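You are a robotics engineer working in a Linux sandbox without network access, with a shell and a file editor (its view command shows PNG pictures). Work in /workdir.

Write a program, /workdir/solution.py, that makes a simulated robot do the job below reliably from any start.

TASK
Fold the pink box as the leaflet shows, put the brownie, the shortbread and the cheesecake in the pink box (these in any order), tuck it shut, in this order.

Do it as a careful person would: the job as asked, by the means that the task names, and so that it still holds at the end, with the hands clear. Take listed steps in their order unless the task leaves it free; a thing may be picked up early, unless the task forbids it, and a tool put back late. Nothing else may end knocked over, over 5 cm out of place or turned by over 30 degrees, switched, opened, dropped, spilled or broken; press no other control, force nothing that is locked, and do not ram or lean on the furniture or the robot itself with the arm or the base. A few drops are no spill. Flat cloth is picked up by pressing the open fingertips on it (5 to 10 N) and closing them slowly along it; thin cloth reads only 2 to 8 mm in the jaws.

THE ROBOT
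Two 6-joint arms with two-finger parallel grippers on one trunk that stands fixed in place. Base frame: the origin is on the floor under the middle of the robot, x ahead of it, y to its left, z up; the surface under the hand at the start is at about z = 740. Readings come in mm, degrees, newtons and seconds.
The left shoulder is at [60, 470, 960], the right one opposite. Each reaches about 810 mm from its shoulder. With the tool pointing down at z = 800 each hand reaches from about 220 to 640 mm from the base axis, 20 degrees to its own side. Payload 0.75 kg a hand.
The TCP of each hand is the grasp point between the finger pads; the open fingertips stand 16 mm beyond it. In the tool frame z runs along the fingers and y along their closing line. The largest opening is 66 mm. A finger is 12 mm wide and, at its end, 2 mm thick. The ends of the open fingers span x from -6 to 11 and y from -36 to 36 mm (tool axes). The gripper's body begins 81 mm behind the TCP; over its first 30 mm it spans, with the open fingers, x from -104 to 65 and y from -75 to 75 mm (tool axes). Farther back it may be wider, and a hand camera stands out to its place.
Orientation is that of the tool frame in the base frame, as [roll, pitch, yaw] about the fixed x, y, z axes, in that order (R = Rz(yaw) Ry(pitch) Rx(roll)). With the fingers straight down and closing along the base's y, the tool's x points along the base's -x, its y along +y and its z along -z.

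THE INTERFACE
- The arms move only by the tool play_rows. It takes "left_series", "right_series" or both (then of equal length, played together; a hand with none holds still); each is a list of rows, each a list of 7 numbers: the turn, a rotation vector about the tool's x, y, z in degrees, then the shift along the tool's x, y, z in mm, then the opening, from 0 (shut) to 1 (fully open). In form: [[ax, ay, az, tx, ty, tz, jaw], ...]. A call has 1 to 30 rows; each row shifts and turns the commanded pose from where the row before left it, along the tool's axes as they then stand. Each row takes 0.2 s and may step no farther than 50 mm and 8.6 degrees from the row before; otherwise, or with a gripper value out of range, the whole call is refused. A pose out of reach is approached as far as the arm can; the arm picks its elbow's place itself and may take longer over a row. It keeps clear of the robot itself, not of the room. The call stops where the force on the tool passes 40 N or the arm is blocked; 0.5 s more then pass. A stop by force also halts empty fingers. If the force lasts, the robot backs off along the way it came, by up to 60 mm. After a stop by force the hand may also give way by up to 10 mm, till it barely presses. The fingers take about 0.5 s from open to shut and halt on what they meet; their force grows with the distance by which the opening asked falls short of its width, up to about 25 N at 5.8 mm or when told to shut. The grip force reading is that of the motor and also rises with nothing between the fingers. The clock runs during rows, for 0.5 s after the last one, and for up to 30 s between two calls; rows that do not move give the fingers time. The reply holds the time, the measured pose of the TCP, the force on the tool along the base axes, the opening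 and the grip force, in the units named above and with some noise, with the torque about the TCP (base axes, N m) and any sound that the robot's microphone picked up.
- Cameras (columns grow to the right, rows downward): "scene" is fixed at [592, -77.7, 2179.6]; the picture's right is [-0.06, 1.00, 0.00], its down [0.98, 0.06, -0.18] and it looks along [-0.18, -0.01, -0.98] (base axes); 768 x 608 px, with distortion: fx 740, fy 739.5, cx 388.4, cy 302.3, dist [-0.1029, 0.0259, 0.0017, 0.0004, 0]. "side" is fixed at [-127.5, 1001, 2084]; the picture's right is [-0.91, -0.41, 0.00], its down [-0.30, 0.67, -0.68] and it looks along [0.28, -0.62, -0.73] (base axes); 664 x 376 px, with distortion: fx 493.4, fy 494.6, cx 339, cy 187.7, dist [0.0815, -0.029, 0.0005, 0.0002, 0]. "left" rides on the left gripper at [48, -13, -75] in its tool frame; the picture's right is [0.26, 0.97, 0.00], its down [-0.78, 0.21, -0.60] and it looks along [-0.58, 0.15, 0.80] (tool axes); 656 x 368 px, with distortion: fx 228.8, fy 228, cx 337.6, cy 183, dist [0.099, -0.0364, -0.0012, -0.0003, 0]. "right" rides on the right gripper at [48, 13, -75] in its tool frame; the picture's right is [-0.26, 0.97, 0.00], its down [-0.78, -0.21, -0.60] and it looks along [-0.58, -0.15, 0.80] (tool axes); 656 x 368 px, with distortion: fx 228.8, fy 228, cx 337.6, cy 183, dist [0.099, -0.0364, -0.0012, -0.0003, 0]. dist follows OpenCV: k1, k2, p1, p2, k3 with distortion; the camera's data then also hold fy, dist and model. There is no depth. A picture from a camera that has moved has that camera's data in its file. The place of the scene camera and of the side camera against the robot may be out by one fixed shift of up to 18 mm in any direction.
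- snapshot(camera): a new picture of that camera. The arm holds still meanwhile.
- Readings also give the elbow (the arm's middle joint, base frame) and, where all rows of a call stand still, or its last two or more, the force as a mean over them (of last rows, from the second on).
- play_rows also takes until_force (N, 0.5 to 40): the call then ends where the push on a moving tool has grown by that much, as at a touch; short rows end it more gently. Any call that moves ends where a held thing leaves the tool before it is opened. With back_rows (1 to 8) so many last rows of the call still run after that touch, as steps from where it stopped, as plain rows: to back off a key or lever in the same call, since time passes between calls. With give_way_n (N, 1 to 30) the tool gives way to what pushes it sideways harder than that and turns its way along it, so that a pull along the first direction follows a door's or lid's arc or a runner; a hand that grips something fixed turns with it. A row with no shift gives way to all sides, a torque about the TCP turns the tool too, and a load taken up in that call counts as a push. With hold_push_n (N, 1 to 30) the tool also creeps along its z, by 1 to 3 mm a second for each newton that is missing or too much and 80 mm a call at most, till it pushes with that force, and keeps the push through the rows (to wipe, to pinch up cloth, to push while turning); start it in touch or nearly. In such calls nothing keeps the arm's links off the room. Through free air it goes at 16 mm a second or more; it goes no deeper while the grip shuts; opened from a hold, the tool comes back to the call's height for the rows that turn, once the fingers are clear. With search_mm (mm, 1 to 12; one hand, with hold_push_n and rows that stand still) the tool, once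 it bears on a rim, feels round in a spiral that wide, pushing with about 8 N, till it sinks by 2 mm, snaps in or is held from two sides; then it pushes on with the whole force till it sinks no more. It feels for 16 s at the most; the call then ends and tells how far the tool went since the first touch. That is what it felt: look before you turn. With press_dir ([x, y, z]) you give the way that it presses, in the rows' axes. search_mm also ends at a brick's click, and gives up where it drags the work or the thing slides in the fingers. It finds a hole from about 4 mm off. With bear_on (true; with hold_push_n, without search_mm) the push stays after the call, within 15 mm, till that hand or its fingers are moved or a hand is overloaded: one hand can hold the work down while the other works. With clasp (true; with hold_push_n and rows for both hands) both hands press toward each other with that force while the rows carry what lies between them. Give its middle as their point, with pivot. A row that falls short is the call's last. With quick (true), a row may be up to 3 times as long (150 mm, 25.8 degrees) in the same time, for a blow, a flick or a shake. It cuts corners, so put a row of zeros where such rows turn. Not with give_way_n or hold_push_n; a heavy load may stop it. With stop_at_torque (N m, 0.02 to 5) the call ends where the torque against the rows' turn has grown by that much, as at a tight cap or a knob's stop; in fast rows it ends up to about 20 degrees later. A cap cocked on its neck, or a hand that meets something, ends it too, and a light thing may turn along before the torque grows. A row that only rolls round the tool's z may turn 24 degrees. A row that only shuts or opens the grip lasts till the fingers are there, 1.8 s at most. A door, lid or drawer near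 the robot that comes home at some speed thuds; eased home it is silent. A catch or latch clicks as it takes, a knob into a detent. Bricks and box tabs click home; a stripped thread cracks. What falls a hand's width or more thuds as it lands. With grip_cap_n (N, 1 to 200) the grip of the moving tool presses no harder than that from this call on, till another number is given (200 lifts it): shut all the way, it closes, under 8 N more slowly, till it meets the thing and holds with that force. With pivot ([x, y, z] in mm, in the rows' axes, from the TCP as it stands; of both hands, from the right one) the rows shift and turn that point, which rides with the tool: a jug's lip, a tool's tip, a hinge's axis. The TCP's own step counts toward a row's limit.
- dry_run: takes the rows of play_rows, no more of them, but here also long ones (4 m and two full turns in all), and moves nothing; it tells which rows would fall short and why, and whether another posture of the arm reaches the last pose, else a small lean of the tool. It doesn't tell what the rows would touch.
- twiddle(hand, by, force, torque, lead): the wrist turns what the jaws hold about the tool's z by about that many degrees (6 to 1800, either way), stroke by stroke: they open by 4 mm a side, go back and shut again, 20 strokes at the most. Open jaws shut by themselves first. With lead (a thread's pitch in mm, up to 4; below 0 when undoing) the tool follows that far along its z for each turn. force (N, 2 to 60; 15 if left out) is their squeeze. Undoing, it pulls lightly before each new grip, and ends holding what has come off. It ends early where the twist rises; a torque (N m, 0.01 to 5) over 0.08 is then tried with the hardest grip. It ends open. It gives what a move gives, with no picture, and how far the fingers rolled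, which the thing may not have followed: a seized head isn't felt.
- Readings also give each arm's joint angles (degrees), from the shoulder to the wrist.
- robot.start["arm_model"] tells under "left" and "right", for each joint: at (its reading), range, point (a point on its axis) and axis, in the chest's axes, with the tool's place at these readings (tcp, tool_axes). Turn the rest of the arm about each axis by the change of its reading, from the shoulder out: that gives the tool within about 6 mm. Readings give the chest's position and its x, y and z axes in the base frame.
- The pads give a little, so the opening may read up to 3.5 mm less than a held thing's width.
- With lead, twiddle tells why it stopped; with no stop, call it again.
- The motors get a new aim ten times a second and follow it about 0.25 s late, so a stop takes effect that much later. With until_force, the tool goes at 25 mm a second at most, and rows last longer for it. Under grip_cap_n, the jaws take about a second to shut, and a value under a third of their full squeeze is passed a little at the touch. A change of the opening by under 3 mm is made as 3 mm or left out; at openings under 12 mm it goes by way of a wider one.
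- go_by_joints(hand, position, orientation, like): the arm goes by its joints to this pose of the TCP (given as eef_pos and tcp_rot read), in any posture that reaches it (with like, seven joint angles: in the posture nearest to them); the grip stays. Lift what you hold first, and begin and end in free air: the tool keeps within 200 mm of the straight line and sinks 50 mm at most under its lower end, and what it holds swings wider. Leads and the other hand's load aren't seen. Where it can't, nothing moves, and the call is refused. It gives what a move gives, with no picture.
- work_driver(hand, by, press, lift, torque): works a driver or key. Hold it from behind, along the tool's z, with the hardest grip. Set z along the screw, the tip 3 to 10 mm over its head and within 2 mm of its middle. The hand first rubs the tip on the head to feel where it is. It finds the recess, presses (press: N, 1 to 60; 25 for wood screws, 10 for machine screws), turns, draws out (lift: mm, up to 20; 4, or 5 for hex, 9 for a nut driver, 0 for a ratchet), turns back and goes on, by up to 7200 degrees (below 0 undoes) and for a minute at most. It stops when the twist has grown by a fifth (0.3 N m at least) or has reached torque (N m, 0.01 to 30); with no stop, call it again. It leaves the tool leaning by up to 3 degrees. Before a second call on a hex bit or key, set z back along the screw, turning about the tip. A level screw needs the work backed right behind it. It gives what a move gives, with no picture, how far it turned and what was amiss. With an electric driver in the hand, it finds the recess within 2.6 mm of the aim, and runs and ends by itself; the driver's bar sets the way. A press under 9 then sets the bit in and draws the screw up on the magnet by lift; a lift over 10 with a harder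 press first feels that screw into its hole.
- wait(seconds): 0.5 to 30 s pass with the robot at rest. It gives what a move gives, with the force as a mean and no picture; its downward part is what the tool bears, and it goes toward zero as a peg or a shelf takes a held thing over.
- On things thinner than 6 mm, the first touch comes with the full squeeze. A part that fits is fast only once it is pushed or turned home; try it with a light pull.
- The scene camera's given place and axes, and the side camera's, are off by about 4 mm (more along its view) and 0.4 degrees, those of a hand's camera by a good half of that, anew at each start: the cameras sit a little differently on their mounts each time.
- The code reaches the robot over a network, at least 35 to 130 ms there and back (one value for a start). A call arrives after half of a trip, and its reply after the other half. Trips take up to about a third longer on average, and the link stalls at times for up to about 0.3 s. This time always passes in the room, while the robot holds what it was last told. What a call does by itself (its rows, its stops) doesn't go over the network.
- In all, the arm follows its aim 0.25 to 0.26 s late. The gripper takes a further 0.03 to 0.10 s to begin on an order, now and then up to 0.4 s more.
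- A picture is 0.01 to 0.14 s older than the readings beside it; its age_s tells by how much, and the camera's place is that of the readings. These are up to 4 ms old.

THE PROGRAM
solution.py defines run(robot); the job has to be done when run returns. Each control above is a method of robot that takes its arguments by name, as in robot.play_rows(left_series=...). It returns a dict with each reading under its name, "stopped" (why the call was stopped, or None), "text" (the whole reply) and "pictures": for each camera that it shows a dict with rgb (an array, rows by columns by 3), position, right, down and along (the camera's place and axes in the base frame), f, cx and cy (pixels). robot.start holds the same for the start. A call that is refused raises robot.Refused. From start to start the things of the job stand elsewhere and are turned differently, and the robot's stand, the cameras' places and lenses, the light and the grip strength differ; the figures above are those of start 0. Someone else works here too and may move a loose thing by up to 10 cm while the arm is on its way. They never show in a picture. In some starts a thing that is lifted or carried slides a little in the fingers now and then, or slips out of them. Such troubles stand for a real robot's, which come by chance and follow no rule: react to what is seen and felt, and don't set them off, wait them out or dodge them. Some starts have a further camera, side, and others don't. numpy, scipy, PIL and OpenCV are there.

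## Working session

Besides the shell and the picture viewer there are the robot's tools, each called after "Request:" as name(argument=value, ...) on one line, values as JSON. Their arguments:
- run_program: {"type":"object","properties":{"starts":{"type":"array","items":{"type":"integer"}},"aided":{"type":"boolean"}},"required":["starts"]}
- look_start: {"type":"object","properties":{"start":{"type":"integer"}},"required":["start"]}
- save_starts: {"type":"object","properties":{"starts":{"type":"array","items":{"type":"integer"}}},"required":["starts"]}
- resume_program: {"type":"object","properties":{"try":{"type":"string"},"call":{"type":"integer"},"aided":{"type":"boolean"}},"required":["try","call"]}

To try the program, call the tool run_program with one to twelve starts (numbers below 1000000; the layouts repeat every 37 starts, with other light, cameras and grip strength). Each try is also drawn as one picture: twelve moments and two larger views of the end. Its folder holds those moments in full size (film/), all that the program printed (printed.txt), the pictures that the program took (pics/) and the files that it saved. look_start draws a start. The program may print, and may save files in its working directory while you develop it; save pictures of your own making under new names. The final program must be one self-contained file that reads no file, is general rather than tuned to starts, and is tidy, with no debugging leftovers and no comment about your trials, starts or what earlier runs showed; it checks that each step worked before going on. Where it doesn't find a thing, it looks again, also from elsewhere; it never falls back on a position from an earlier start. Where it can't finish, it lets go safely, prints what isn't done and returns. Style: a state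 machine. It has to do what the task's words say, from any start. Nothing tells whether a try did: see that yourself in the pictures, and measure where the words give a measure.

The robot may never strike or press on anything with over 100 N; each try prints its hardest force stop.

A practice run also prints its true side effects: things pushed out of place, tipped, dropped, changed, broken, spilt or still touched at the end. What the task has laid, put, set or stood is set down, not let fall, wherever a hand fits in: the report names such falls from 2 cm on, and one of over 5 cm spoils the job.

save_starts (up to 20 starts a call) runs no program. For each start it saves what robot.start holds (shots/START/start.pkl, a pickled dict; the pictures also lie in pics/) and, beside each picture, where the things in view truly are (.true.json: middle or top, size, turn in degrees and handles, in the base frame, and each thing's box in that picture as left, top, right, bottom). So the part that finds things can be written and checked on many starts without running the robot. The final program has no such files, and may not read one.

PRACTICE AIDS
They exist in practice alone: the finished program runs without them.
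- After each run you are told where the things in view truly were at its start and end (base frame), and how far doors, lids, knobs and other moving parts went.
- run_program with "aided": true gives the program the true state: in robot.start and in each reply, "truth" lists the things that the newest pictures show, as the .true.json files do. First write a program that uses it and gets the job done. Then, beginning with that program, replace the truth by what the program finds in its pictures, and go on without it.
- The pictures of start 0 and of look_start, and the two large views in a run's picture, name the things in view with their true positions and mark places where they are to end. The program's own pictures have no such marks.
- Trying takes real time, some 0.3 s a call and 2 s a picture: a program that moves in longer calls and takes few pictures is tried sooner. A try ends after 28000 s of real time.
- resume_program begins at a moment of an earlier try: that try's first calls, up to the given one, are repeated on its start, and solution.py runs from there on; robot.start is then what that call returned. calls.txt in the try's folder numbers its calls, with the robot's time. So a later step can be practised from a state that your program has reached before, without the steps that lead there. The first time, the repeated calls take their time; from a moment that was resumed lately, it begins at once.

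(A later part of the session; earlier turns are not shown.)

Request:
run_program(starts=[569,500,501,502,503,504,505,506,507,508,509,511], aided=true)

```text
start 569: the program ran to its end; ended at 2750 s after 1130 calls; force stops 0; side effects: none; picture: runs/120_start569/film.png
truly, at the start (base frame, mm): pink box middle [411.0, -153.0, 741.0], turned -165.0 degrees; brownie middle [398.0, 126.0, 751.0], turned 7.0 degrees; pink box inside top [411.0, -155.0, 743.0], turned -165.0 degrees; shortbread middle [506.0, 86.0, 749.0], turned -109.0 degrees; cheesecake middle [604.0, 142.0, 751.0], turned -166.0 degrees; pink box right side middle [297.0, -183.0, 741.0], turned to 0.0 degrees (shut 90.0, open 0.0); steel bell bracket middle [559.0, 750.0, 779.0], turned -90.0 degrees; pink box back wall middle [442.0, -271.0, 741.0], turned to -0.0 degrees (shut 90.0, open 0.0); pink box right back ear middle [328.0, -300.0, 741.0], turned to 0.0 degrees (shut 90.0, open 0.0); pink box front wall middle [380.0, -35.0, 741.0], turned to -0.0 degrees (shut 90.0, open 0.0); pink box right front ear middle [266.0, -64.0, 741.0], turned to -0.0 degrees (shut 90.0, open 0.0); pink box left side middle [524.0, -123.0, 741.0], turned to 0.0 degrees (shut 90.0, open 0.0); pink box wall top middle [372.0, -7.0, 741.0], turned to -0.0 degrees (shut 90.0, open 0.0); pink box left back ear middle [555.0, -241.0, 741.0], turned to 0.0 degrees (shut 90.0, open 0.0); pink box inner wall middle [365.0, 21.0, 741.0], turned to 0.0 degrees (shut 90.0, open 0.0); pink box lid middle [471.0, -384.0, 741.0], turned to 0.0 degrees (shut 90.0, open 0.0)
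truly, at the end (base frame, mm): pink box middle [372.0, 21.0, 741.0], turned 179.0 degrees; brownie middle [364.0, -9.0, 754.0], turned 89.0 degrees; pink box inside top [372.0, 19.0, 743.0], turned 179.0 degrees; shortbread middle [337.0, 55.0, 752.0], turned -1.0 degrees; cheesecake middle [415.0, 54.0, 754.0], turned -1.0 degrees; pink box wall top middle [374.0, 114.0, 793.0], turned to 90.5 degrees (shut 90.0, open 0.0); pink box right front ear middle [311.0, 115.0, 767.0], turned to 89.6 degrees (shut 90.0, open 0.0); pink box front wall middle [374.0, 117.0, 767.0], turned to 89.4 degrees (shut 90.0, open 0.0); pink box lid flap middle [373.0, 106.0, 782.0], turned to 89.5 degrees (shut 90.0, open 0.0)
truly, parts that move: pink box right side turns from 90 (shut) to 0 (open) degrees: 0 at the start, 0 to 138.2 on the way, 89.2 at the end; pink box back wall turns from 90 (shut) to 0 (open) degrees: -0 at the start, -0.5 to 90.5 on the way, 87.3 at the end; pink box right back ear turns from 90 (shut) to 0 (open) degrees: 0 at the start, -5.5 to 152.5 on the way, 89.4 at the end; pink box front wall turns from 90 (shut) to 0 (open) degrees: -0 at the start, -0.2 to 90.6 on the way, 89.4 at the end; pink box right front ear turns from 90 (shut) to 0 (open) degrees: -0 at the start, -5.3 to 141.1 on the way, 89.6 at the end; pink box left side turns from 90 (shut) to 0 (open) degrees: 0 at the start, 0 to 138 on the way, 89.3 at the end; pink box wall top turns from 90 (shut) to 0 (open) degrees: -0 at the start, -0 to 93.9 on the way, 90.5 at the end; pink box left back ear turns from 90 (shut) to 0 (open) degrees: 0 at the start, -5.3 to 153.1 on the way, 89.4 at the end
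END None troubles 0 visits 1 1 4 4 5 4 3 2 2 2 5 3 2 6 3 5 3 2 3 3 2 2 3 calls 1130 sim 2750 real 1530 cpu 142

start 500: the program ran to its end; ended at 2791 s after 1160 calls; force stops 0; side effects: none; picture: runs/120_start500/film.png
truly, at the start (base frame, mm): pink box middle [428.0, -98.0, 741.0], turned 160.0 degrees; brownie middle [341.0, 161.0, 751.0], turned -139.0 degrees; pink box inside top [428.0, -99.0, 743.0], turned 160.0 degrees; shortbread middle [436.0, 242.0, 749.0], turned -33.0 degrees; cheesecake middle [550.0, 225.0, 751.0], turned 126.0 degrees; pink box right side middle [318.0, -57.0, 741.0], turned to 0.0 degrees (shut 90.0, open 0.0); pink box right back ear middle [276.0, -171.0, 741.0], turned to 0.0 degrees (shut 90.0, open 0.0); pink box right front ear middle [361.0, 58.0, 741.0], turned to -0.0 degrees (shut 90.0, open 0.0); pink box back wall middle [385.0, -212.0, 741.0], turned to -0.0 degrees (shut 90.0, open 0.0); pink box front wall middle [471.0, 17.0, 741.0], turned to -0.0 degrees (shut 90.0, open 0.0); pink box wall top middle [481.0, 44.0, 741.0], turned to -0.0 degrees (shut 90.0, open 0.0); pink box right lid wing middle [243.0, -288.0, 741.0], turned to 0.0 degrees (shut 90.0, open 0.0); pink box inner wall middle [491.0, 71.0, 741.0], turned to 0.0 degrees (shut 90.0, open 0.0); pink box left side middle [538.0, -139.0, 741.0], turned to 0.0 degrees (shut 90.0, open 0.0); pink box lid middle [345.0, -322.0, 741.0], turned to 0.0 degrees (shut 90.0, open 0.0); pink box left back ear middle [495.0, -253.0, 741.0], turned to 0.0 degrees (shut 90.0, open 0.0)
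truly, at the end (base frame, mm): pink box middle [367.0, 18.0, 741.0], turned 179.0 degrees; brownie middle [359.0, -13.0, 754.0], turned -91.0 degrees; pink box inside top [367.0, 16.0, 743.0], turned 179.0 degrees; shortbread middle [333.0, 54.0, 752.0], turned -1.0 degrees; cheesecake middle [409.0, 54.0, 754.0], turned 179.0 degrees; pink box wall top middle [368.0, 111.0, 792.0], turned to 91.3 degrees (shut 90.0, open 0.0); pink box right front ear middle [306.0, 112.0, 767.0], turned to 89.6 degrees (shut 90.0, open 0.0); pink box front wall middle [368.0, 115.0, 767.0], turned to 89.4 degrees (shut 90.0, open 0.0)
truly, parts that move: pink box right side turns from 90 (shut) to 0 (open) degrees: 0 at the start, 0 to 138 on the way, 89.3 at the end; pink box right back ear turns from 90 (shut) to 0 (open) degrees: 0 at the start, -5.2 to 152.9 on the way, 89.4 at the end; pink box right front ear turns from 90 (shut) to 0 (open) degrees: -0 at the start, -5 to 139.6 on the way, 89.6 at the end; pink box back wall turns from 90 (shut) to 0 (open) degrees: -0 at the start, -1.2 to 90.5 on the way, 87 at the end; pink box front wall turns from 90 (shut) to 0 (open) degrees: -0 at the start, -0.7 to 91.6 on the way, 89.4 at the end; pink box wall top turns from 90 (shut) to 0 (open) degrees: -0 at the start, -1.3 to 94.2 on the way, 91.3 at the end; pink box right lid wing turns from 90 (shut) to 0 (open) degrees: 0 at the start, 0 to 155.5 on the way, 92.5 at the end; pink box inner wall turns from 90 (shut) to 0 (open) degrees: 0 at the start, 0 to 125.3 on the way, 87.9 at the end
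END None troubles 0 visits 1 1 2 4 6 4 3 2 2 2 5 3 2 6 3 5 3 2 3 3 2 2 4 calls 1160 sim 2791 real 1552 cpu 140

start 501: the program ran to its end; ended at 2823 s after 1142 calls; force stops 0; side effects: none; picture: runs/120_start501/film.png
truly, at the start (base frame, mm): pink box middle [427.0, -208.0, 741.0], turned 162.0 degrees; brownie middle [444.0, 113.0, 751.0], turned -29.0 degrees; pink box inside top [426.0, -209.0, 743.0], turned 162.0 degrees; shortbread middle [297.0, 31.0, 749.0], turned 141.0 degrees; cheesecake middle [563.0, 104.0, 751.0], turned -177.0 degrees; pink box right side middle [316.0, -171.0, 741.0], turned to 0.0 degrees (shut 90.0, open 0.0); pink box right front ear middle [354.0, -55.0, 741.0], turned to -0.0 degrees (shut 90.0, open 0.0); pink box right back ear middle [277.0, -286.0, 741.0], turned to 0.0 degrees (shut 90.0, open 0.0); pink box inner wall middle [484.0, -37.0, 741.0], turned to 0.0 degrees (shut 90.0, open 0.0); pink box front wall middle [465.0, -92.0, 741.0], turned to -0.0 degrees (shut 90.0, open 0.0); pink box back wall middle [388.0, -324.0, 741.0], turned to -0.0 degrees (shut 90.0, open 0.0); pink box wall top middle [475.0, -64.0, 741.0], turned to -0.0 degrees (shut 90.0, open 0.0); pink box left side middle [538.0, -245.0, 741.0], turned to 0.0 degrees (shut 90.0, open 0.0); pink box right lid wing middle [249.0, -404.0, 741.0], turned to 0.0 degrees (shut 90.0, open 0.0); pink box left front ear middle [577.0, -128.0, 741.0], turned to -0.0 degrees (shut 90.0, open 0.0); pink box lid middle [351.0, -435.0, 741.0], turned to 0.0 degrees (shut 90.0, open 0.0)
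truly, at the end (base frame, mm): pink box middle [366.0, 18.0, 741.0], turned 177.0 degrees; pink box inside top [366.0, 17.0, 743.0], turned 177.0 degrees; shortbread middle [332.0, 53.0, 752.0], turned 176.0 degrees; cheesecake middle [409.0, 49.0, 754.0], turned -4.0 degrees; pink box wall top middle [371.0, 112.0, 792.0], turned to 90.9 degrees (shut 90.0, open 0.0); pink box right front ear middle [309.0, 115.0, 767.0], turned to 89.6 degrees (shut 90.0, open 0.0); brass vane wheel middle [624.0, 680.0, 805.0], turned -90.0 degrees; pink box front wall middle [371.0, 115.0, 767.0], turned to 89.4 degrees (shut 90.0, open 0.0)
truly, parts that move: pink box right side turns from 90 (shut) to 0 (open) degrees: 0 at the start, 0 to 138.7 on the way, 89.4 at the end; pink box right front ear turns from 90 (shut) to 0 (open) degrees: -0 at the start, -6.1 to 139.8 on the way, 89.6 at the end; pink box right back ear turns from 90 (shut) to 0 (open) degrees: 0 at the start, -6.3 to 152.3 on the way, 89.4 at the end; pink box inner wall turns from 90 (shut) to 0 (open) degrees: 0 at the start, -0.1 to 123.9 on the way, 88.3 at the end; pink box front wall turns from 90 (shut) to 0 (open) degrees: -0 at the start, -0.2 to 90.6 on the way, 89.4 at the end; pink box back wall turns from 90 (shut) to 0 (open) degrees: -0 at the start, -1.1 to 90.3 on the way, 87.6 at the end; pink box wall top turns from 90 (shut) to 0 (open) degrees: -0 at the start, -0.1 to 93.9 on the way, 90.9 at the end; pink box left side turns from 90 (shut) to 0 (open) degrees: 0 at the start, 0 to 137.8 on the way, 89.8 at the end
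END None troubles 0 visits 1 1 4 4 4 4 3 2 2 2 5 3 2 6 3 5 3 2 3 3 2 2 4 calls 1142 sim 2823 real 1520 cpu 141

start 502: the program ran to its end; ended at 2478 s after 998 calls; force stops 0; side effects: none; picture: runs/120_start502/film.png
truly, at the start (base frame, mm): pink box middle [341.0, -211.0, 741.0], turned -174.0 degrees; brownie middle [301.0, 158.0, 751.0], turned -27.0 degrees; pink box inside top [341.0, -213.0, 743.0], turned -174.0 degrees; shortbread middle [457.0, 109.0, 749.0], turned -127.0 degrees; cheesecake middle [294.0, 50.0, 751.0], turned 129.0 degrees; pink box left side middle [458.0, -199.0, 741.0], turned to 0.0 degrees (shut 90.0, open 0.0); pink box left back ear middle [470.0, -321.0, 741.0], turned to 0.0 degrees (shut 90.0, open 0.0); pink box back wall middle [353.0, -333.0, 741.0], turned to -0.0 degrees (shut 90.0, open 0.0); pink box left front ear middle [446.0, -78.0, 741.0], turned to -0.0 degrees (shut 90.0, open 0.0); pink box front wall middle [329.0, -89.0, 741.0], turned to -0.0 degrees (shut 90.0, open 0.0); pink box right side middle [225.0, -223.0, 741.0], turned to 0.0 degrees (shut 90.0, open 0.0); pink box wall top middle [326.0, -61.0, 741.0], turned to -0.0 degrees (shut 90.0, open 0.0); pink box inner wall middle [323.0, -32.0, 741.0], turned to 0.0 degrees (shut 90.0, open 0.0); pink box right back ear middle [237.0, -344.0, 741.0], turned to 0.0 degrees (shut 90.0, open 0.0); pink box left lid wing middle [472.0, -442.0, 741.0], turned to 0.0 degrees (shut 90.0, open 0.0); pink box lid middle [365.0, -449.0, 741.0], turned to 0.0 degrees (shut 90.0, open 0.0)
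truly, at the end (base frame, mm): pink box middle [365.0, 23.0, 741.0], turned 178.0 degrees; pink box inside top [365.0, 21.0, 743.0], turned 178.0 degrees; shortbread middle [329.0, 57.0, 752.0], turned -2.0 degrees; cheesecake middle [407.0, 57.0, 754.0], turned 178.0 degrees; brass vane wheel middle [624.0, 630.0, 805.0], turned -90.0 degrees; steel bell bracket middle [509.0, 750.0, 779.0], turned -90.0 degrees; pink box wall top middle [368.0, 116.0, 793.0], turned to 90.5 degrees (shut 90.0, open 0.0); pink box right front ear middle [306.0, 118.0, 767.0], turned to 89.6 degrees (shut 90.0, open 0.0); pink box front wall middle [368.0, 119.0, 767.0], turned to 89.4 degrees (shut 90.0, open 0.0)
truly, parts that move: pink box left side turns from 90 (shut) to 0 (open) degrees: 0 at the start, 0 to 137.8 on the way, 89.4 at the end; pink box left back ear turns from 90 (shut) to 0 (open) degrees: 0 at the start, -4.8 to 152.5 on the way, 89.4 at the end; pink box back wall turns from 90 (shut) to 0 (open) degrees: -0 at the start, -1.3 to 90.5 on the way, 87.5 at the end; pink box left front ear turns from 90 (shut) to 0 (open) degrees: -0 at the start, -4.6 to 140.4 on the way, 89.6 at the end; pink box front wall turns from 90 (shut) to 0 (open) degrees: -0 at the start, -0.2 to 90.6 on the way, 89.4 at the end; pink box right side turns from 90 (shut) to 0 (open) degrees: 0 at the start, 0 to 137.6 on the way, 89.2 at the end; pink box wall top turns from 90 (shut) to 0 (open) degrees: -0 at the start, -0 to 94.1 on the way, 90.5 at the end; pink box inner wall turns from 90 (shut) to 0 (open) degrees: 0 at the start, -0.1 to 124.2 on the way, 88.7 at the end
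END None troubles 0 visits 1 1 4 1 3 4 3 2 2 2 4 3 2 5 3 5 3 2 3 3 2 2 3 calls 998 sim 2478 real 1268 cpu 133

start 503: the program ran to its end; ended at 2754 s after 1144 calls; force stops 0; side effects: none; picture: runs/120_start503/film.png
truly, at the start (base frame, mm): pink box middle [393.0, -294.0, 741.0], turned -176.0 degrees; brownie middle [288.0, -6.0, 751.0], turned -168.0 degrees; pink box inside top [393.0, -295.0, 743.0], turned -176.0 degrees; shortbread middle [388.0, 91.0, 749.0], turned 141.0 degrees; cheesecake middle [461.0, 10.0, 751.0], turned 18.0 degrees; pink box front wall middle [384.0, -172.0, 741.0], turned to -0.0 degrees (shut 90.0, open 0.0); pink box wall top middle [381.0, -143.0, 741.0], turned to -0.0 degrees (shut 90.0, open 0.0); pink box right front ear middle [267.0, -180.0, 741.0], turned to -0.0 degrees (shut 90.0, open 0.0); pink box inner wall middle [379.0, -115.0, 741.0], turned to 0.0 degrees (shut 90.0, open 0.0); pink box right side middle [276.0, -303.0, 741.0], turned to 0.0 degrees (shut 90.0, open 0.0); pink box left front ear middle [500.0, -162.0, 741.0], turned to -0.0 degrees (shut 90.0, open 0.0); pink box left side middle [510.0, -285.0, 741.0], turned to 0.0 degrees (shut 90.0, open 0.0); pink box back wall middle [402.0, -415.0, 741.0], turned to -0.0 degrees (shut 90.0, open 0.0); pink box right back ear middle [286.0, -424.0, 741.0], turned to 0.0 degrees (shut 90.0, open 0.0); pink box left back ear middle [519.0, -406.0, 741.0], turned to 0.0 degrees (shut 90.0, open 0.0); box leaflet middle [705.0, -167.0, 873.0], turned -88.0 degrees
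truly, at the end (base frame, mm): pink box middle [374.0, 38.0, 741.0], turned 177.0 degrees; brownie middle [363.0, 11.0, 754.0], turned 87.0 degrees; pink box inside top [374.0, 37.0, 743.0], turned 177.0 degrees; shortbread middle [339.0, 74.0, 752.0], turned 177.0 degrees; cheesecake middle [415.0, 68.0, 754.0], turned 177.0 degrees; brass vane wheel middle [624.0, 630.0, 805.0], turned -90.0 degrees; pink box wall top middle [378.0, 132.0, 792.0], turned to 91.0 degrees (shut 90.0, open 0.0); pink box right front ear middle [316.0, 135.0, 767.0], turned to 89.6 degrees (shut 90.0, open 0.0); pink box front wall middle [378.0, 135.0, 767.0], turned to 89.4 degrees (shut 90.0, open 0.0); pink box inner wall middle [378.0, 128.0, 767.0], turned to 88.2 degrees (shut 90.0, open 0.0); pink box lid flap middle [378.0, 123.0, 771.0], turned to 87.2 degrees (shut 90.0, open 0.0); pink box left front ear middle [440.0, 129.0, 767.0], turned to 89.6 degrees (shut 90.0, open 0.0); chime parts board middle [586.0, 685.0, 786.0], turned -90.0 degrees
truly, parts that move: pink box front wall turns from 90 (shut) to 0 (open) degrees: -0 at the start, -0.2 to 90.5 on the way, 89.4 at the end; pink box wall top turns from 90 (shut) to 0 (open) degrees: -0 at the start, -0 to 93.9 on the way, 91 at the end; pink box right front ear turns from 90 (shut) to 0 (open) degrees: -0 at the start, -4.6 to 140.4 on the way, 89.6 at the end; pink box inner wall turns from 90 (shut) to 0 (open) degrees: 0 at the start, 0 to 124.7 on the way, 88.2 at the end; pink box right side turns from 90 (shut) to 0 (open) degrees: 0 at the start, 0 to 137.7 on the way, 89.4 at the end; pink box left front ear turns from 90 (shut) to 0 (open) degrees: -0 at the start, -5.1 to 136 on the way, 89.6 at the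 end; pink box left side turns from 90 (shut) to 0 (open) degrees: 0 at the start, 0 to 138.1 on the way, 89.8 at the end; pink box back wall turns from 90 (shut) to 0 (open) degrees: -0 at the start, -1.1 to 90.5 on the way, 87.2 at the end
END None troubles 1 visits 1 1 4 1 6 4 3 2 2 2 4 3 2 6 3 5 3 2 3 2 2 2 7 calls 1144 sim 2754 real 1524 cpu 145

start 504: the program ran to its end; ended at 2522 s after 999 calls; force stops 0; side effects: none; picture: runs/120_start504/film.png
truly, at the start (base frame, mm): pink box middle [396.0, -62.0, 741.0], turned 178.0 degrees; brownie middle [436.0, 206.0, 751.0], turned -148.0 degrees; pink box inside top [396.0, -64.0, 743.0], turned 178.0 degrees; shortbread middle [308.0, 267.0, 749.0], turned -5.0 degrees; cheesecake middle [529.0, 270.0, 751.0], turned 179.0 degrees; pink box inner wall middle [404.0, 117.0, 741.0], turned to 0.0 degrees (shut 90.0, open 0.0); pink box wall top middle [402.0, 89.0, 741.0], turned to -0.0 degrees (shut 90.0, open 0.0); pink box front wall middle [401.0, 60.0, 741.0], turned to -0.0 degrees (shut 90.0, open 0.0); pink box right side middle [279.0, -57.0, 741.0], turned to 0.0 degrees (shut 90.0, open 0.0); pink box right front ear middle [284.0, 65.0, 741.0], turned to -0.0 degrees (shut 90.0, open 0.0); pink box left front ear middle [518.0, 55.0, 741.0], turned to -0.0 degrees (shut 90.0, open 0.0); pink box right back ear middle [274.0, -179.0, 741.0], turned to 0.0 degrees (shut 90.0, open 0.0); pink box back wall middle [391.0, -184.0, 741.0], turned to -0.0 degrees (shut 90.0, open 0.0); pink box left side middle [513.0, -67.0, 741.0], turned to 0.0 degrees (shut 90.0, open 0.0); pink box right lid wing middle [279.0, -300.0, 741.0], turned to 0.0 degrees (shut 90.0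, open 0.0); pink box left back ear middle [508.0, -189.0, 741.0], turned to 0.0 degrees (shut 90.0, open 0.0)
truly, at the end (base frame, mm): pink box middle [367.0, 26.0, 741.0], turned 180.0 degrees; brownie middle [361.0, -5.0, 754.0], turned -90.0 degrees; pink box inside top [367.0, 24.0, 743.0], turned 180.0 degrees; shortbread middle [330.0, 61.0, 752.0], turned 0.0 degrees; cheesecake middle [407.0, 60.0, 754.0], turned 0.0 degrees; pink box wall top middle [367.0, 119.0, 793.0], turned to 88.1 degrees (shut 90.0, open 0.0); pink box right front ear middle [305.0, 119.0, 767.0], turned to 89.6 degrees (shut 90.0, open 0.0); pink box front wall middle [367.0, 122.0, 767.0], turned to 89.4 degrees (shut 90.0, open 0.0); pink box inner wall middle [367.0, 115.0, 768.0], turned to 91.1 degrees (shut 90.0, open 0.0)
truly, parts that move: pink box inner wall turns from 90 (shut) to 0 (open) degrees: 0 at the start, 0 to 127.6 on the way, 91.1 at the end; pink box wall top turns from 90 (shut) to 0 (open) degrees: -0 at the start, -0 to 93.9 on the way, 88.1 at the end; pink box front wall turns from 90 (shut) to 0 (open) degrees: -0 at the start, -0.2 to 90.6 on the way, 89.4 at the end; pink box right side turns from 90 (shut) to 0 (open) degrees: 0 at the start, 0 to 139 on the way, 89.3 at the end; pink box right front ear turns from 90 (shut) to 0 (open) degrees: -0 at the start, -6.6 to 140.6 on the way, 89.6 at the end; pink box left front ear turns from 90 (shut) to 0 (open) degrees: -0 at the start, -5 to 140.9 on the way, 89.6 at the end; pink box right back ear turns from 90 (shut) to 0 (open) degrees: 0 at the start, -6.8 to 151.1 on the way, 89.4 at the end; pink box back wall turns from 90 (shut) to 0 (open) degrees: -0 at the start, -0.8 to 90.5 on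 the way, 87 at the end
END None troubles 0 visits 1 1 1 1 4 4 3 2 2 2 5 3 2 6 3 5 3 2 3 3 2 2 4 calls 999 sim 2522 real 1323 cpu 134

start 505: the program ran to its end; ended at 3025 s after 1261 calls; force stops 0; side effects: none; picture: runs/120_start505/film.png
truly, at the start (base frame, mm): pink box middle [457.0, -237.0, 741.0], turned -144.0 degrees; brownie middle [321.0, 41.0, 751.0], turned 72.0 degrees; pink box inside top [458.0, -239.0, 743.0], turned -144.0 degrees; shortbread middle [521.0, 11.0, 749.0], turned 103.0 degrees; cheesecake middle [510.0, 158.0, 751.0], turned -140.0 degrees; pink box right front ear middle [290.0, -208.0, 741.0], turned to -0.0 degrees (shut 90.0, open 0.0); pink box front wall middle [384.0, -139.0, 741.0], turned to -0.0 degrees (shut 90.0, open 0.0); pink box right side middle [362.0, -307.0, 741.0], turned to 0.0 degrees (shut 90.0, open 0.0); pink box wall top middle [367.0, -116.0, 741.0], turned to -0.0 degrees (shut 90.0, open 0.0); pink box inner wall middle [350.0, -93.0, 741.0], turned to 0.0 degrees (shut 90.0, open 0.0); pink box left front ear middle [478.0, -69.0, 741.0], turned to -0.0 degrees (shut 90.0, open 0.0); pink box left side middle [551.0, -168.0, 741.0], turned to 0.0 degrees (shut 90.0, open 0.0); pink box right back ear middle [435.0, -405.0, 741.0], turned to 0.0 degrees (shut 90.0, open 0.0); pink box back wall middle [529.0, -336.0, 741.0], turned to -0.0 degrees (shut 90.0, open 0.0); pink box left back ear middle [623.0, -266.0, 741.0], turned to 0.0 degrees (shut 90.0, open 0.0)
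truly, at the end (base frame, mm): pink box middle [371.0, 12.0, 741.0], turned 179.0 degrees; brownie middle [363.0, -17.0, 754.0], turned 179.0 degrees; pink box inside top [371.0, 10.0, 743.0], turned 179.0 degrees; shortbread middle [334.0, 50.0, 752.0], turned 179.0 degrees; cheesecake middle [411.0, 45.0, 754.0], turned -1.0 degrees; brass vane wheel middle [624.0, 580.0, 805.0], turned -90.0 degrees; pink box wall top middle [372.0, 106.0, 793.0], turned to 90.3 degrees (shut 90.0, open 0.0); chime parts board middle [586.0, 635.0, 786.0], turned -90.0 degrees; pink box right front ear middle [310.0, 106.0, 767.0], turned to 89.6 degrees (shut 90.0, open 0.0); pink box front wall middle [372.0, 109.0, 767.0], turned to 89.4 degrees (shut 90.0, open 0.0)
truly, parts that move: pink box right front ear turns from 90 (shut) to 0 (open) degrees: -0 at the start, -1.5 to 138.8 on the way, 89.6 at the end; pink box front wall turns from 90 (shut) to 0 (open) degrees: -0 at the start, -0.2 to 91.2 on the way, 89.4 at the end; pink box right side turns from 90 (shut) to 0 (open) degrees: 0 at the start, 0 to 135.5 on the way, 89.4 at the end; pink box wall top turns from 90 (shut) to 0 (open) degrees: -0 at the start, -0 to 94 on the way, 90.3 at the end; pink box inner wall turns from 90 (shut) to 0 (open) degrees: 0 at the start, 0 to 124 on the way, 88.9 at the end; pink box left front ear turns from 90 (shut) to 0 (open) degrees: -0 at the start, -5.3 to 139.7 on the way, 89.6 at the end; pink box left side turns from 90 (shut) to 0 (open) degrees: 0 at the start, 0 to 138.2 on the way, 89.4 at the end; pink box right back ear turns from 90 (shut) to 0 (open) degrees: 0 at the start, -1.5 to 151.9 on the way, 89.4 at the end
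END None troubles 0 visits 1 1 4 6 5 4 3 2 2 2 5 3 2 6 3 5 3 2 3 3 2 2 5 calls 1261 sim 3025 real 1583 cpu 148

start 506: the program ran to its end; ended at 3023 s after 1252 calls; force stops 0; side effects: none; picture: runs/120_start506/film.png
truly, at the start (base frame, mm): pink box middle [302.0, -167.0, 741.0], turned 164.0 degrees; brownie middle [599.0, 83.0, 751.0], turned -151.0 degrees; pink box inside top [301.0, -168.0, 743.0], turned 164.0 degrees; shortbread middle [319.0, 153.0, 749.0], turned 51.0 degrees; cheesecake middle [409.0, 167.0, 751.0], turned 46.0 degrees; pink box inner wall middle [352.0, 6.0, 741.0], turned to 0.0 degrees (shut 90.0, open 0.0); pink box front wall middle [336.0, -49.0, 741.0], turned to -0.0 degrees (shut 90.0, open 0.0); pink box wall top middle [344.0, -22.0, 741.0], turned to -0.0 degrees (shut 90.0, open 0.0); pink box left front ear middle [448.0, -82.0, 741.0], turned to -0.0 degrees (shut 90.0, open 0.0); pink box left side middle [414.0, -200.0, 741.0], turned to 0.0 degrees (shut 90.0, open 0.0); pink box right front ear middle [224.0, -16.0, 741.0], turned to -0.0 degrees (shut 90.0, open 0.0); pink box right side middle [189.0, -134.0, 741.0], turned to 0.0 degrees (shut 90.0, open 0.0); pink box back wall middle [267.0, -284.0, 741.0], turned to -0.0 degrees (shut 90.0, open 0.0); pink box left back ear middle [380.0, -316.0, 741.0], turned to 0.0 degrees (shut 90.0, open 0.0); pink box right back ear middle [155.0, -250.0, 741.0], turned to 0.0 degrees (shut 90.0, open 0.0); pink box lid middle [234.0, -396.0, 741.0], turned to 0.0 degrees (shut 90.0, open 0.0)
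truly, at the end (base frame, mm): pink box middle [375.0, 17.0, 741.0], turned -180.0 degrees; brownie middle [367.0, -15.0, 754.0], turned -90.0 degrees; pink box inside top [375.0, 15.0, 743.0], turned -180.0 degrees; shortbread middle [339.0, 51.0, 752.0], turned 180.0 degrees; cheesecake middle [416.0, 51.0, 754.0], turned 180.0 degrees; brass vane wheel middle [574.0, 680.0, 805.0], turned -90.0 degrees; pink box wall top middle [375.0, 110.0, 792.0], turned to 90.9 degrees (shut 90.0, open 0.0); pink box right front ear middle [312.0, 110.0, 767.0], turned to 89.6 degrees (shut 90.0, open 0.0); steel bell bracket middle [459.0, 800.0, 779.0], turned -90.0 degrees; pink box front wall middle [375.0, 113.0, 767.0], turned to 89.4 degrees (shut 90.0, open 0.0)
truly, parts that move: pink box inner wall turns from 90 (shut) to 0 (open) degrees: 0 at the start, -0.1 to 123.8 on the way, 88.3 at the end; pink box front wall turns from 90 (shut) to 0 (open) degrees: -0 at the start, -0.2 to 90.6 on the way, 89.4 at the end; pink box wall top turns from 90 (shut) to 0 (open) degrees: -0 at the start, -0.1 to 93.9 on the way, 90.9 at the end; pink box left front ear turns from 90 (shut) to 0 (open) degrees: -0 at the start, -3.7 to 140.8 on the way, 89.6 at the end; pink box left side turns from 90 (shut) to 0 (open) degrees: 0 at the start, 0 to 137.1 on the way, 89.7 at the end; pink box right front ear turns from 90 (shut) to 0 (open) degrees: -0 at the start, -6 to 137.7 on the way, 89.6 at the end; pink box right side turns from 90 (shut) to 0 (open) degrees: 0 at the start, 0 to 138.6 on the way, 89.3 at the end; pink box back wall turns from 90 (shut) to 0 (open) degrees: -0 at the start, -0.9 to 90.5 on the way, 87.1 at the end
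END None troubles 0 visits 1 1 4 4 5 5 3 2 2 2 5 3 2 6 5 5 3 2 3 3 2 2 4 calls 1252 sim 3022 real 1559 cpu 144

start 507: the program ran to its end; ended at 2851 s after 1142 calls; force stops 0; side effects: none; picture: runs/120_start507/film.png
truly, at the start (base frame, mm): pink box middle [472.0, -159.0, 741.0], turned 155.0 degrees; brownie middle [412.0, 64.0, 751.0], turned -141.0 degrees; pink box inside top [471.0, -160.0, 743.0], turned 155.0 degrees; shortbread middle [429.0, 194.0, 749.0], turned -169.0 degrees; cheesecake middle [283.0, 24.0, 751.0], turned 68.0 degrees; pink box right front ear middle [418.0, 2.0, 741.0], turned to -0.0 degrees (shut 90.0, open 0.0); pink box right back ear middle [314.0, -219.0, 741.0], turned to 0.0 degrees (shut 90.0, open 0.0); pink box right side middle [366.0, -108.0, 741.0], turned to 0.0 degrees (shut 90.0, open 0.0); pink box back wall middle [419.0, -269.0, 741.0], turned to -0.0 degrees (shut 90.0, open 0.0); pink box inner wall middle [549.0, 4.0, 741.0], turned to 0.0 degrees (shut 90.0, open 0.0); pink box wall top middle [537.0, -22.0, 741.0], turned to -0.0 degrees (shut 90.0, open 0.0); pink box right lid wing middle [271.0, -332.0, 741.0], turned to 0.0 degrees (shut 90.0, open 0.0); pink box front wall middle [524.0, -48.0, 741.0], turned to -0.0 degrees (shut 90.0, open 0.0); pink box lid middle [369.0, -375.0, 741.0], turned to 0.0 degrees (shut 90.0, open 0.0); pink box left back ear middle [525.0, -319.0, 741.0], turned to 0.0 degrees (shut 90.0, open 0.0); pink box left side middle [578.0, -209.0, 741.0], turned to 0.0 degrees (shut 90.0, open 0.0)
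truly, at the end (base frame, mm): pink box middle [368.0, 26.0, 741.0], turned 180.0 degrees; brownie middle [362.0, -6.0, 754.0], turned -91.0 degrees; pink box inside top [368.0, 24.0, 743.0], turned 180.0 degrees; shortbread middle [331.0, 60.0, 752.0], turned -1.0 degrees; cheesecake middle [408.0, 59.0, 754.0], turned 180.0 degrees; brass vane wheel middle [624.0, 630.0, 805.0], turned -90.0 degrees; steel bell bracket middle [509.0, 750.0, 779.0], turned -90.0 degrees; pink box wall top middle [369.0, 119.0, 793.0], turned to 90.4 degrees (shut 90.0, open 0.0); pink box right front ear middle [306.0, 120.0, 767.0], turned to 89.6 degrees (shut 90.0, open 0.0); pink box front wall middle [369.0, 123.0, 767.0], turned to 89.4 degrees (shut 90.0, open 0.0)
truly, parts that move: pink box right front ear turns from 90 (shut) to 0 (open) degrees: -0 at the start, -5.6 to 139.4 on the way, 89.6 at the end; pink box right back ear turns from 90 (shut) to 0 (open) degrees: 0 at the start, -5.7 to 150.9 on the way, 89.4 at the end; pink box right side turns from 90 (shut) to 0 (open) degrees: 0 at the start, 0 to 138.3 on the way, 89.2 at the end; pink box back wall turns from 90 (shut) to 0 (open) degrees: -0 at the start, -2.1 to 90.5 on the way, 87.3 at the end; pink box inner wall turns from 90 (shut) to 0 (open) degrees: 0 at the start, 0 to 126.2 on the way, 88.8 at the end; pink box wall top turns from 90 (shut) to 0 (open) degrees: -0 at the start, -0 to 94 on the way, 90.4 at the end; pink box right lid wing turns from 90 (shut) to 0 (open) degrees: 0 at the start, 0 to 156.3 on the way, 92.4 at the end; pink box front wall turns from 90 (shut) to 0 (open) degrees: -0 at the start, -0.2 to 90.5 on the way, 89.4 at the end
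END None troubles 0 visits 1 1 3 4 5 4 3 2 2 2 4 3 2 6 3 6 3 2 3 3 2 2 3 calls 1142 sim 2851 real 1548 cpu 139

start 508: the program ran to its end; ended at 2723 s after 1123 calls; force stops 0; side effects: none; picture: runs/120_start508/film.png
truly, at the start (base frame, mm): pink box middle [460.0, -187.0, 741.0], turned 160.0 degrees; brownie middle [294.0, 42.0, 751.0], turned 91.0 degrees; pink box inside top [460.0, -189.0, 743.0], turned 160.0 degrees; shortbread middle [543.0, 84.0, 749.0], turned 120.0 degrees; cheesecake middle [487.0, 217.0, 751.0], turned -107.0 degrees; pink box right side middle [350.0, -147.0, 741.0], turned to 0.0 degrees (shut 90.0, open 0.0); pink box right front ear middle [392.0, -32.0, 741.0], turned to -0.0 degrees (shut 90.0, open 0.0); pink box right back ear middle [309.0, -262.0, 741.0], turned to 0.0 degrees (shut 90.0, open 0.0); pink box back wall middle [419.0, -302.0, 741.0], turned to -0.0 degrees (shut 90.0, open 0.0); pink box inner wall middle [522.0, -18.0, 741.0], turned to 0.0 degrees (shut 90.0, open 0.0); pink box wall top middle [512.0, -45.0, 741.0], turned to -0.0 degrees (shut 90.0, open 0.0); pink box front wall middle [502.0, -72.0, 741.0], turned to -0.0 degrees (shut 90.0, open 0.0); pink box right lid wing middle [277.0, -379.0, 741.0], turned to 0.0 degrees (shut 90.0, open 0.0); pink box lid middle [379.0, -412.0, 741.0], turned to 0.0 degrees (shut 90.0, open 0.0); pink box left side middle [570.0, -227.0, 741.0], turned to 0.0 degrees (shut 90.0, open 0.0); pink box left back ear middle [529.0, -342.0, 741.0], turned to 0.0 degrees (shut 90.0, open 0.0)
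truly, at the end (base frame, mm): pink box middle [363.0, 21.0, 741.0], turned 178.0 degrees; brownie middle [354.0, -6.0, 754.0], turned 178.0 degrees; pink box inside top [363.0, 19.0, 743.0], turned 178.0 degrees; shortbread middle [324.0, 59.0, 752.0], turned 178.0 degrees; cheesecake middle [401.0, 53.0, 754.0], turned -2.0 degrees; pink box wall top middle [367.0, 114.0, 792.0], turned to 90.6 degrees (shut 90.0, open 0.0); pink box right front ear middle [305.0, 117.0, 767.0], turned to 89.6 degrees (shut 90.0, open 0.0); brass vane wheel middle [624.0, 680.0, 805.0], turned -90.0 degrees
truly, parts that move: pink box right side turns from 90 (shut) to 0 (open) degrees: 0 at the start, 0 to 138.7 on the way, 89.4 at the end; pink box right front ear turns from 90 (shut) to 0 (open) degrees: -0 at the start, -6.2 to 138.3 on the way, 89.6 at the end; pink box right back ear turns from 90 (shut) to 0 (open) degrees: 0 at the start, -6.3 to 151.5 on the way, 89.4 at the end; pink box back wall turns from 90 (shut) to 0 (open) degrees: -0 at the start, -1 to 90.5 on the way, 87 at the end; pink box inner wall turns from 90 (shut) to 0 (open) degrees: 0 at the start, 0 to 124.7 on the way, 88.6 at the end; pink box wall top turns from 90 (shut) to 0 (open) degrees: -0 at the start, -0 to 94 on the way, 90.6 at the end; pink box front wall turns from 90 (shut) to 0 (open) degrees: -0 at the start, -0.2 to 90.6 on the way, 89.4 at the end; pink box right lid wing turns from 90 (shut) to 0 (open) degrees: 0 at the start, 0 to 156.3 on the way, 93.1 at the end
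END None troubles 1 visits 1 1 3 4 4 4 3 2 2 2 5 3 2 6 3 5 3 2 3 3 2 2 5 calls 1123 sim 2723 real 1525 cpu 142

start 509: the program ran to its end; ended at 2642 s after 1072 calls; force stops 0; side effects: none; picture: runs/120_start509/film.png
truly, at the start (base frame, mm): pink box middle [391.0, -136.0, 741.0], turned 173.0 degrees; brownie middle [310.0, 288.0, 751.0], turned 165.0 degrees; pink box inside top [391.0, -138.0, 743.0], turned 173.0 degrees; shortbread middle [572.0, 90.0, 749.0], turned 61.0 degrees; cheesecake middle [412.0, 207.0, 751.0], turned -18.0 degrees; pink box right side middle [275.0, -122.0, 741.0], turned to 0.0 degrees (shut 90.0, open 0.0); pink box right front ear middle [290.0, 0.0, 741.0], turned to -0.0 degrees (shut 90.0, open 0.0); pink box front wall middle [406.0, -15.0, 741.0], turned to -0.0 degrees (shut 90.0, open 0.0); pink box inner wall middle [413.0, 42.0, 741.0], turned to 0.0 degrees (shut 90.0, open 0.0); pink box wall top middle [410.0, 14.0, 741.0], turned to -0.0 degrees (shut 90.0, open 0.0); pink box right back ear middle [260.0, -243.0, 741.0], turned to 0.0 degrees (shut 90.0, open 0.0); pink box back wall middle [376.0, -258.0, 741.0], turned to -0.0 degrees (shut 90.0, open 0.0); pink box left side middle [507.0, -151.0, 741.0], turned to 0.0 degrees (shut 90.0, open 0.0); pink box left front ear middle [522.0, -29.0, 741.0], turned to -0.0 degrees (shut 90.0, open 0.0); pink box right lid wing middle [254.0, -364.0, 741.0], turned to 0.0 degrees (shut 90.0, open 0.0); pink box left back ear middle [492.0, -272.0, 741.0], turned to 0.0 degrees (shut 90.0, open 0.0)
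truly, at the end (base frame, mm): pink box middle [362.0, 20.0, 741.0], turned 177.0 degrees; brownie middle [354.0, -9.0, 754.0], turned 176.0 degrees; pink box inside top [362.0, 18.0, 743.0], turned 177.0 degrees; shortbread middle [327.0, 56.0, 752.0], turned 177.0 degrees; cheesecake middle [405.0, 51.0, 754.0], turned -4.0 degrees; brass vane wheel middle [574.0, 730.0, 805.0], turned -90.0 degrees; pink box wall top middle [368.0, 114.0, 793.0], turned to 90.3 degrees (shut 90.0, open 0.0); pink box right front ear middle [305.0, 117.0, 767.0], turned to 89.6 degrees (shut 90.0, open 0.0); pink box front wall middle [368.0, 117.0, 767.0], turned to 89.4 degrees (shut 90.0, open 0.0)
truly, parts that move: pink box right side turns from 90 (shut) to 0 (open) degrees: 0 at the start, 0 to 138.4 on the way, 89.2 at the end; pink box right front ear turns from 90 (shut) to 0 (open) degrees: -0 at the start, -5.7 to 139.6 on the way, 89.6 at the end; pink box front wall turns from 90 (shut) to 0 (open) degrees: -0 at the start, -0.2 to 90.6 on the way, 89.4 at the end; pink box inner wall turns from 90 (shut) to 0 (open) degrees: 0 at the start, 0 to 125.1 on the way, 88.9 at the end; pink box wall top turns from 90 (shut) to 0 (open) degrees: -0 at the start, -0 to 93.6 on the way, 90.3 at the end; pink box right back ear turns from 90 (shut) to 0 (open) degrees: 0 at the start, -5.8 to 153.1 on the way, 89.5 at the end; pink box back wall turns from 90 (shut) to 0 (open) degrees: -0 at the start, -1.4 to 90.5 on the way, 87.5 at the end; pink box left side turns from 90 (shut) to 0 (open) degrees: 0 at the start, 0 to 137.9 on the way, 89.7 at the end
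END None troubles 0 visits 1 1 3 2 4 4 3 2 2 2 5 3 2 6 3 5 3 2 3 3 2 2 3 calls 1072 sim 2642 real 1495 cpu 138

start 511: the program ran to its end; ended at 2663 s after 1086 calls; force stops 1, the hardest at 40 N; side effects: none; picture: runs/120_start511/film.png
truly, at the start (base frame, mm): pink box middle [300.0, -71.0, 741.0], turned 179.0 degrees; brownie middle [314.0, 230.0, 751.0], turned 36.0 degrees; pink box inside top [300.0, -73.0, 743.0], turned 179.0 degrees; shortbread middle [481.0, 97.0, 749.0], turned -98.0 degrees; cheesecake middle [551.0, 303.0, 751.0], turned 41.0 degrees; pink box back wall middle [299.0, -194.0, 741.0], turned to -0.0 degrees (shut 90.0, open 0.0); pink box left side middle [417.0, -73.0, 741.0], turned to 0.0 degrees (shut 90.0, open 0.0); pink box left back ear middle [415.0, -195.0, 741.0], turned to 0.0 degrees (shut 90.0, open 0.0); pink box inner wall middle [303.0, 108.0, 741.0], turned to 0.0 degrees (shut 90.0, open 0.0); pink box right side middle [183.0, -70.0, 741.0], turned to 0.0 degrees (shut 90.0, open 0.0); pink box front wall middle [302.0, 51.0, 741.0], turned to -0.0 degrees (shut 90.0, open 0.0); pink box wall top middle [302.0, 80.0, 741.0], turned to -0.0 degrees (shut 90.0, open 0.0); pink box right back ear middle [182.0, -191.0, 741.0], turned to 0.0 degrees (shut 90.0, open 0.0); pink box left front ear middle [419.0, 50.0, 741.0], turned to -0.0 degrees (shut 90.0, open 0.0); pink box lid middle [297.0, -311.0, 741.0], turned to 0.0 degrees (shut 90.0, open 0.0); pink box left lid wing middle [404.0, -315.0, 741.0], turned to 0.0 degrees (shut 90.0, open 0.0)
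truly, at the end (base frame, mm): pink box middle [370.0, 20.0, 741.0], turned 179.0 degrees; brownie middle [362.0, -9.0, 754.0], turned 89.0 degrees; pink box inside top [370.0, 18.0, 743.0], turned 179.0 degrees; shortbread middle [330.0, 55.0, 752.0], turned -1.0 degrees; cheesecake middle [412.0, 53.0, 754.0], turned 179.0 degrees; pink box wall top middle [371.0, 113.0, 793.0], turned to 89.9 degrees (shut 90.0, open 0.0); pink box right front ear middle [309.0, 114.0, 767.0], turned to 89.6 degrees (shut 90.0, open 0.0); pink box front wall middle [371.0, 116.0, 767.0], turned to 89.4 degrees (shut 90.0, open 0.0)
truly, parts that move: pink box back wall turns from 90 (shut) to 0 (open) degrees: -0 at the start, -1 to 90.5 on the way, 87 at the end; pink box left side turns from 90 (shut) to 0 (open) degrees: 0 at the start, 0 to 133.1 on the way, 89.5 at the end; pink box left back ear turns from 90 (shut) to 0 (open) degrees: 0 at the start, -0.3 to 152.5 on the way, 89.6 at the end; pink box inner wall turns from 90 (shut) to 0 (open) degrees: 0 at the start, -0.2 to 124.7 on the way, 89.3 at the end; pink box right side turns from 90 (shut) to 0 (open) degrees: 0 at the start, 0 to 138.3 on the way, 89.3 at the end; pink box front wall turns from 90 (shut) to 0 (open) degrees: -0 at the start, -0.2 to 90.5 on the way, 89.4 at the end; pink box wall top turns from 90 (shut) to 0 (open) degrees: -0 at the start, -0.1 to 93.3 on the way, 89.9 at the end; pink box right back ear turns from 90 (shut) to 0 (open) degrees: 0 at the start, -5.6 to 152.5 on the way, 89.4 at the end
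END None troubles 1 visits 1 1 2 1 5 4 3 2 2 2 5 3 2 6 4 5 3 2 3 3 2 2 4 calls 1086 sim 2662 real 1497 cpu 137
```

```bash
cd /workdir; grep -h " down " runs/120_*/dbg.txt | awk '{print}' | sed 's/^ *down [0-9]* //' | sort | cut -c1-80; grep -h "Trouble" runs/120_*/dbg.txt
```

```text
far side True 0.79/81 [ 4.  7. -0.] [337.0, -182.0, 741.0]
far side True 0.82/76 [ 0. 12. -0.] [321.0, -215.0, 741.0]
far side True 0.82/78 [ 4.  5. -0.] [325.0, -183.0, 741.0]
far side True 0.82/82 [ 0. 13. -1.] [317.0, -195.0, 742.0]
far side True 0.84/101 [ 1.  8. -0.] [329.0, -174.0, 741.0]
far side True 0.84/101 [ 2.  9. -0.] [333.0, -212.0, 741.0]
far side True 0.84/103 [ 2. 11. -0.] [324.0, -171.0, 741.0]
far side True 0.85/100 [ 9.  3. -0.] [334.0, -177.0, 741.0]
far side True 0.85/103 [-0. 10. -1.] [323.0, -183.0, 741.0]
far side True 0.85/93 [ 1.  8. -0.] [315.0, -174.0, 741.0]
far side True 0.85/98 [ 2. 10. -0.] [316.0, -183.0, 741.0]
far side True 0.85/98 [ 3. 11. -1.] [306.0, -196.0, 741.0]
far side True 0.86/103 [ 1. 10.  0.] [329.0, -179.0, 741.0]
far side True 0.86/98 [6. 7. 0.] [315.0, -174.0, 741.0]
far side True 0.86/99 [ 3. 14. -0.] [310.0, -217.0, 741.0]
far side True 0.87/74 [ 4.  3. -0.] [330.0, -180.0, 741.0]
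far side True 0.87/84 [ 4.  9. -0.] [321.0, -177.0, 741.0]
far side True 0.90/74 [ 2.  5. -0.] [328.0, -186.0, 741.0]
far side True 0.90/98 [ 2. 17. -1.] [310.0, -189.0, 741.0]
far wing True 0.89/89 [ 1.  5. -0.] [339.0, -18.0, 742.0]
far wing True 0.91/90 [-1.  4. -0.] [343.0, -20.0, 742.0]
far wing True 0.91/92 [ 2.  5. -1.] [337.0, -12.0, 742.0]
far wing True 0.92/90 [ 1.  2. -1.] [343.0, -21.0, 742.0]
far wing True 0.92/90 [-0.  5. -1.] [351.0, -20.0, 741.0]
far wing True 0.92/97 [ 1.  5. -2.] [338.0, -25.0, 742.0]
far wing True 0.93/90 [-1.  5. -1.] [347.0, -19.0, 742.0]
far wing True 0.93/94 [ 7.  8. -2.] [341.0, -16.0, 742.0]
far wing True 0.94/88 [ 4.  3. -2.] [346.0, -13.0, 742.0]
far wing True 0.95/73 [ 3.  1. -1.] [343.0, -19.0, 742.0]
far wing True 0.95/74 [ 3. -0. -0.] [351.0, -23.0, 741.0]
far wing True 0.95/88 [ 2.  3. -1.] [335.0, -19.0, 742.0]
far wing True 0.95/89 [ 2.  8. -1.] [341.0, -13.0, 742.0]
far wing True 0.96/74 [ 2. -1. -1.] [349.0, -18.0, 742.0]
far wing True 0.96/87 [-0.  2. -1.] [345.0, -20.0, 742.0]
far wing True 0.96/87 [-1.  5. -1.] [345.0, -21.0, 742.0]
far wing True 0.96/92 [ 1.  1. -2.] [354.0, -20.0, 741.0]
far wing True 0.96/94 [ 0.  8. -2.] [342.0, -27.0, 742.0]
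far wing True 0.96/94 [ 4. 11. -2.] [339.0, -15.0, 742.0]
far wing True 0.97/86 [-0.  4. -1.] [351.0, -19.0, 742.0]
far wing True 0.98/75 [ 6.  2. -0.] [338.0, -18.0, 742.0]
far wing True 0.98/93 [ 7. 14. -1.] [325.0, -12.0, 742.0]
flap True 0.76/52 [18. -8.  0.] [343.0, 17.0, 741.0]
flap True 0.83/60 [11. -3. -0.] [337.0, 4.0, 741.0]
flap True 0.90/34 [19. -7.  0.] [339.0, -1.0, 742.0]
flap True 0.96/57 [14. -1. -0.] [329.0, -9.0, 741.0]
flap True 0.97/56 [15.  1.  0.] [335.0, -6.0, 741.0]
flap True 0.98/59 [12.  2.  0.] [341.0, -16.0, 742.0]
flap True 0.98/63 [ 9. -1.  0.] [349.0, -12.0, 742.0]
flap True 0.99/41 [21. -2.  1.] [340.0, -13.0, 742.0]
flap True 0.99/56 [15. -1.  1.] [328.0, 1.0, 742.0]
flap True 0.99/56 [18. -2.  1.] [342.0, -10.0, 741.0]
flap True 0.99/57 [17. -2.  1.] [342.0, -5.0, 742.0]
flap True 0.99/58 [13.  4.  1.] [333.0, -13.0, 741.0]
flap True 0.99/58 [15.  1.  0.] [344.0, -9.0, 741.0]
flap True 0.99/60 [10. -2.  1.] [334.0, -9.0, 742.0]
inner True 0.75/72 [-11.  -4.   1.] [367.0, -295.0, 742.0]
inner True 0.75/82 [-10.  -1.   0.] [361.0, -309.0, 742.0]
inner True 0.76/79 [-6.  4.  0.] [358.0, -310.0, 742.0]
inner True 0.77/78 [-8.  3. -0.] [354.0, -315.0, 742.0]
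inner True 0.78/70 [-11.  -2.   1.] [366.0, -303.0, 742.0]
inner True 0.78/76 [-11.  -1.   1.] [364.0, -300.0, 742.0]
inner True 0.78/78 [-7.  0.  0.] [363.0, -307.0, 742.0]
inner True 0.78/86 [-7. -1.  1.] [360.0, -303.0, 742.0]
inner True 0.79/66 [-18.  -1.  -0.] [358.0, -309.0, 741.0]
inner True 0.79/73 [-13.  -0.   1.] [355.0, -304.0, 742.0]
inner True 0.79/74 [-15.   0.   1.] [358.0, -302.0, 742.0]
inner True 0.79/78 [-12.  -2.   1.] [360.0, -298.0, 742.0]
inner True 0.79/79 [-12.  -1.   1.] [361.0, -301.0, 742.0]
inner True 0.79/85 [-11.  -3.   1.] [363.0, -307.0, 742.0]
inner True 0.80/69 [-14.  -3.   2.] [360.0, -305.0, 742.0]
inner True 0.80/84 [-4.  1.  1.] [356.0, -310.0, 742.0]
inner True 0.81/72 [-10.  -1.   1.] [359.0, -299.0, 742.0]
inner True 0.81/73 [-15.  -1.   1.] [367.0, -305.0, 742.0]
inner True 0.82/84 [-5. -1.  1.] [368.0, -309.0, 742.0]
inner True 0.82/85 [-5. -2.  1.] [361.0, -309.0, 742.0]
inner True 0.82/89 [-5. -0.  0.] [358.0, -305.0, 742.0]
near side True 0.70/109 [ -0. -13.  -1.] [451.0, -218.0, 742.0]
near side True 0.78/108 [  6. -10.   0.] [472.0, -196.0, 741.0]
near side True 0.85/110 [  8. -10.   0.] [468.0, -199.0, 741.0]
near side True 0.86/109 [  3. -11.  -1.] [468.0, -193.0, 741.0]
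near side True 0.86/110 [  7. -13.  -0.] [470.0, -199.0, 741.0]
near side True 0.86/110 [ 5. -9.  0.] [462.0, -201.0, 741.0]
near side True 0.86/113 [  5. -15.  -0.] [473.0, -206.0, 742.0]
near side True 0.87/109 [  1. -13.   0.] [438.0, -217.0, 742.0]
near side True 0.87/110 [  4. -11.  -0.] [466.0, -201.0, 741.0]
near side True 0.88/113 [  4. -11.   0.] [465.0, -194.0, 741.0]
near side True 0.89/112 [ 4. -8.  0.] [445.0, -194.0, 741.0]
near side True 0.90/112 [  2. -10.  -0.] [462.0, -196.0, 741.0]
near side True 0.90/112 [ 4. -9. -0.] [471.0, -199.0, 741.0]
near wing True 0.86/108 [  1. -12.   0.] [475.0, -31.0, 741.0]
near wing True 0.88/108 [ 1. -8.  1.] [467.0, -21.0, 742.0]
near wing True 0.90/106 [  0. -14.  -0.] [477.0, -29.0, 742.0]
near wing True 0.90/112 [ 2. -8.  1.] [464.0, -19.0, 742.0]
near wing True 0.91/109 [  1. -11.   1.] [468.0, -26.0, 742.0]
near wing True 0.92/104 [  1. -11.   1.] [465.0, -35.0, 741.0]
near wing True 0.92/106 [ -2. -10.  -0.] [465.0, -28.0, 742.0]
near wing True 0.92/98 [  1. -13.   0.] [475.0, -25.0, 742.0]
near wing True 0.93/103 [  0. -11.   0.] [454.0, -17.0, 742.0]
near wing True 0.93/113 [ 2. -9.  0.] [481.0, -18.0, 742.0]
near wing True 0.95/114 [  2. -10.   1.] [471.0, -28.0, 742.0]
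near wing True 0.97/103 [  3. -15.   0.] [472.0, -21.0, 741.0]
near wing True 0.97/113 [  3. -16.   2.] [477.0, -31.0, 742.0]
Trouble (tuck the box shut): the right hand has no free way
Trouble (raise the far wing): the far wing slipped out of the pinch
Trouble (raise the far side): stopped in row 2 (right hand): the force on the tool passed its limit at 40 N (the readings are from after the stop)
```

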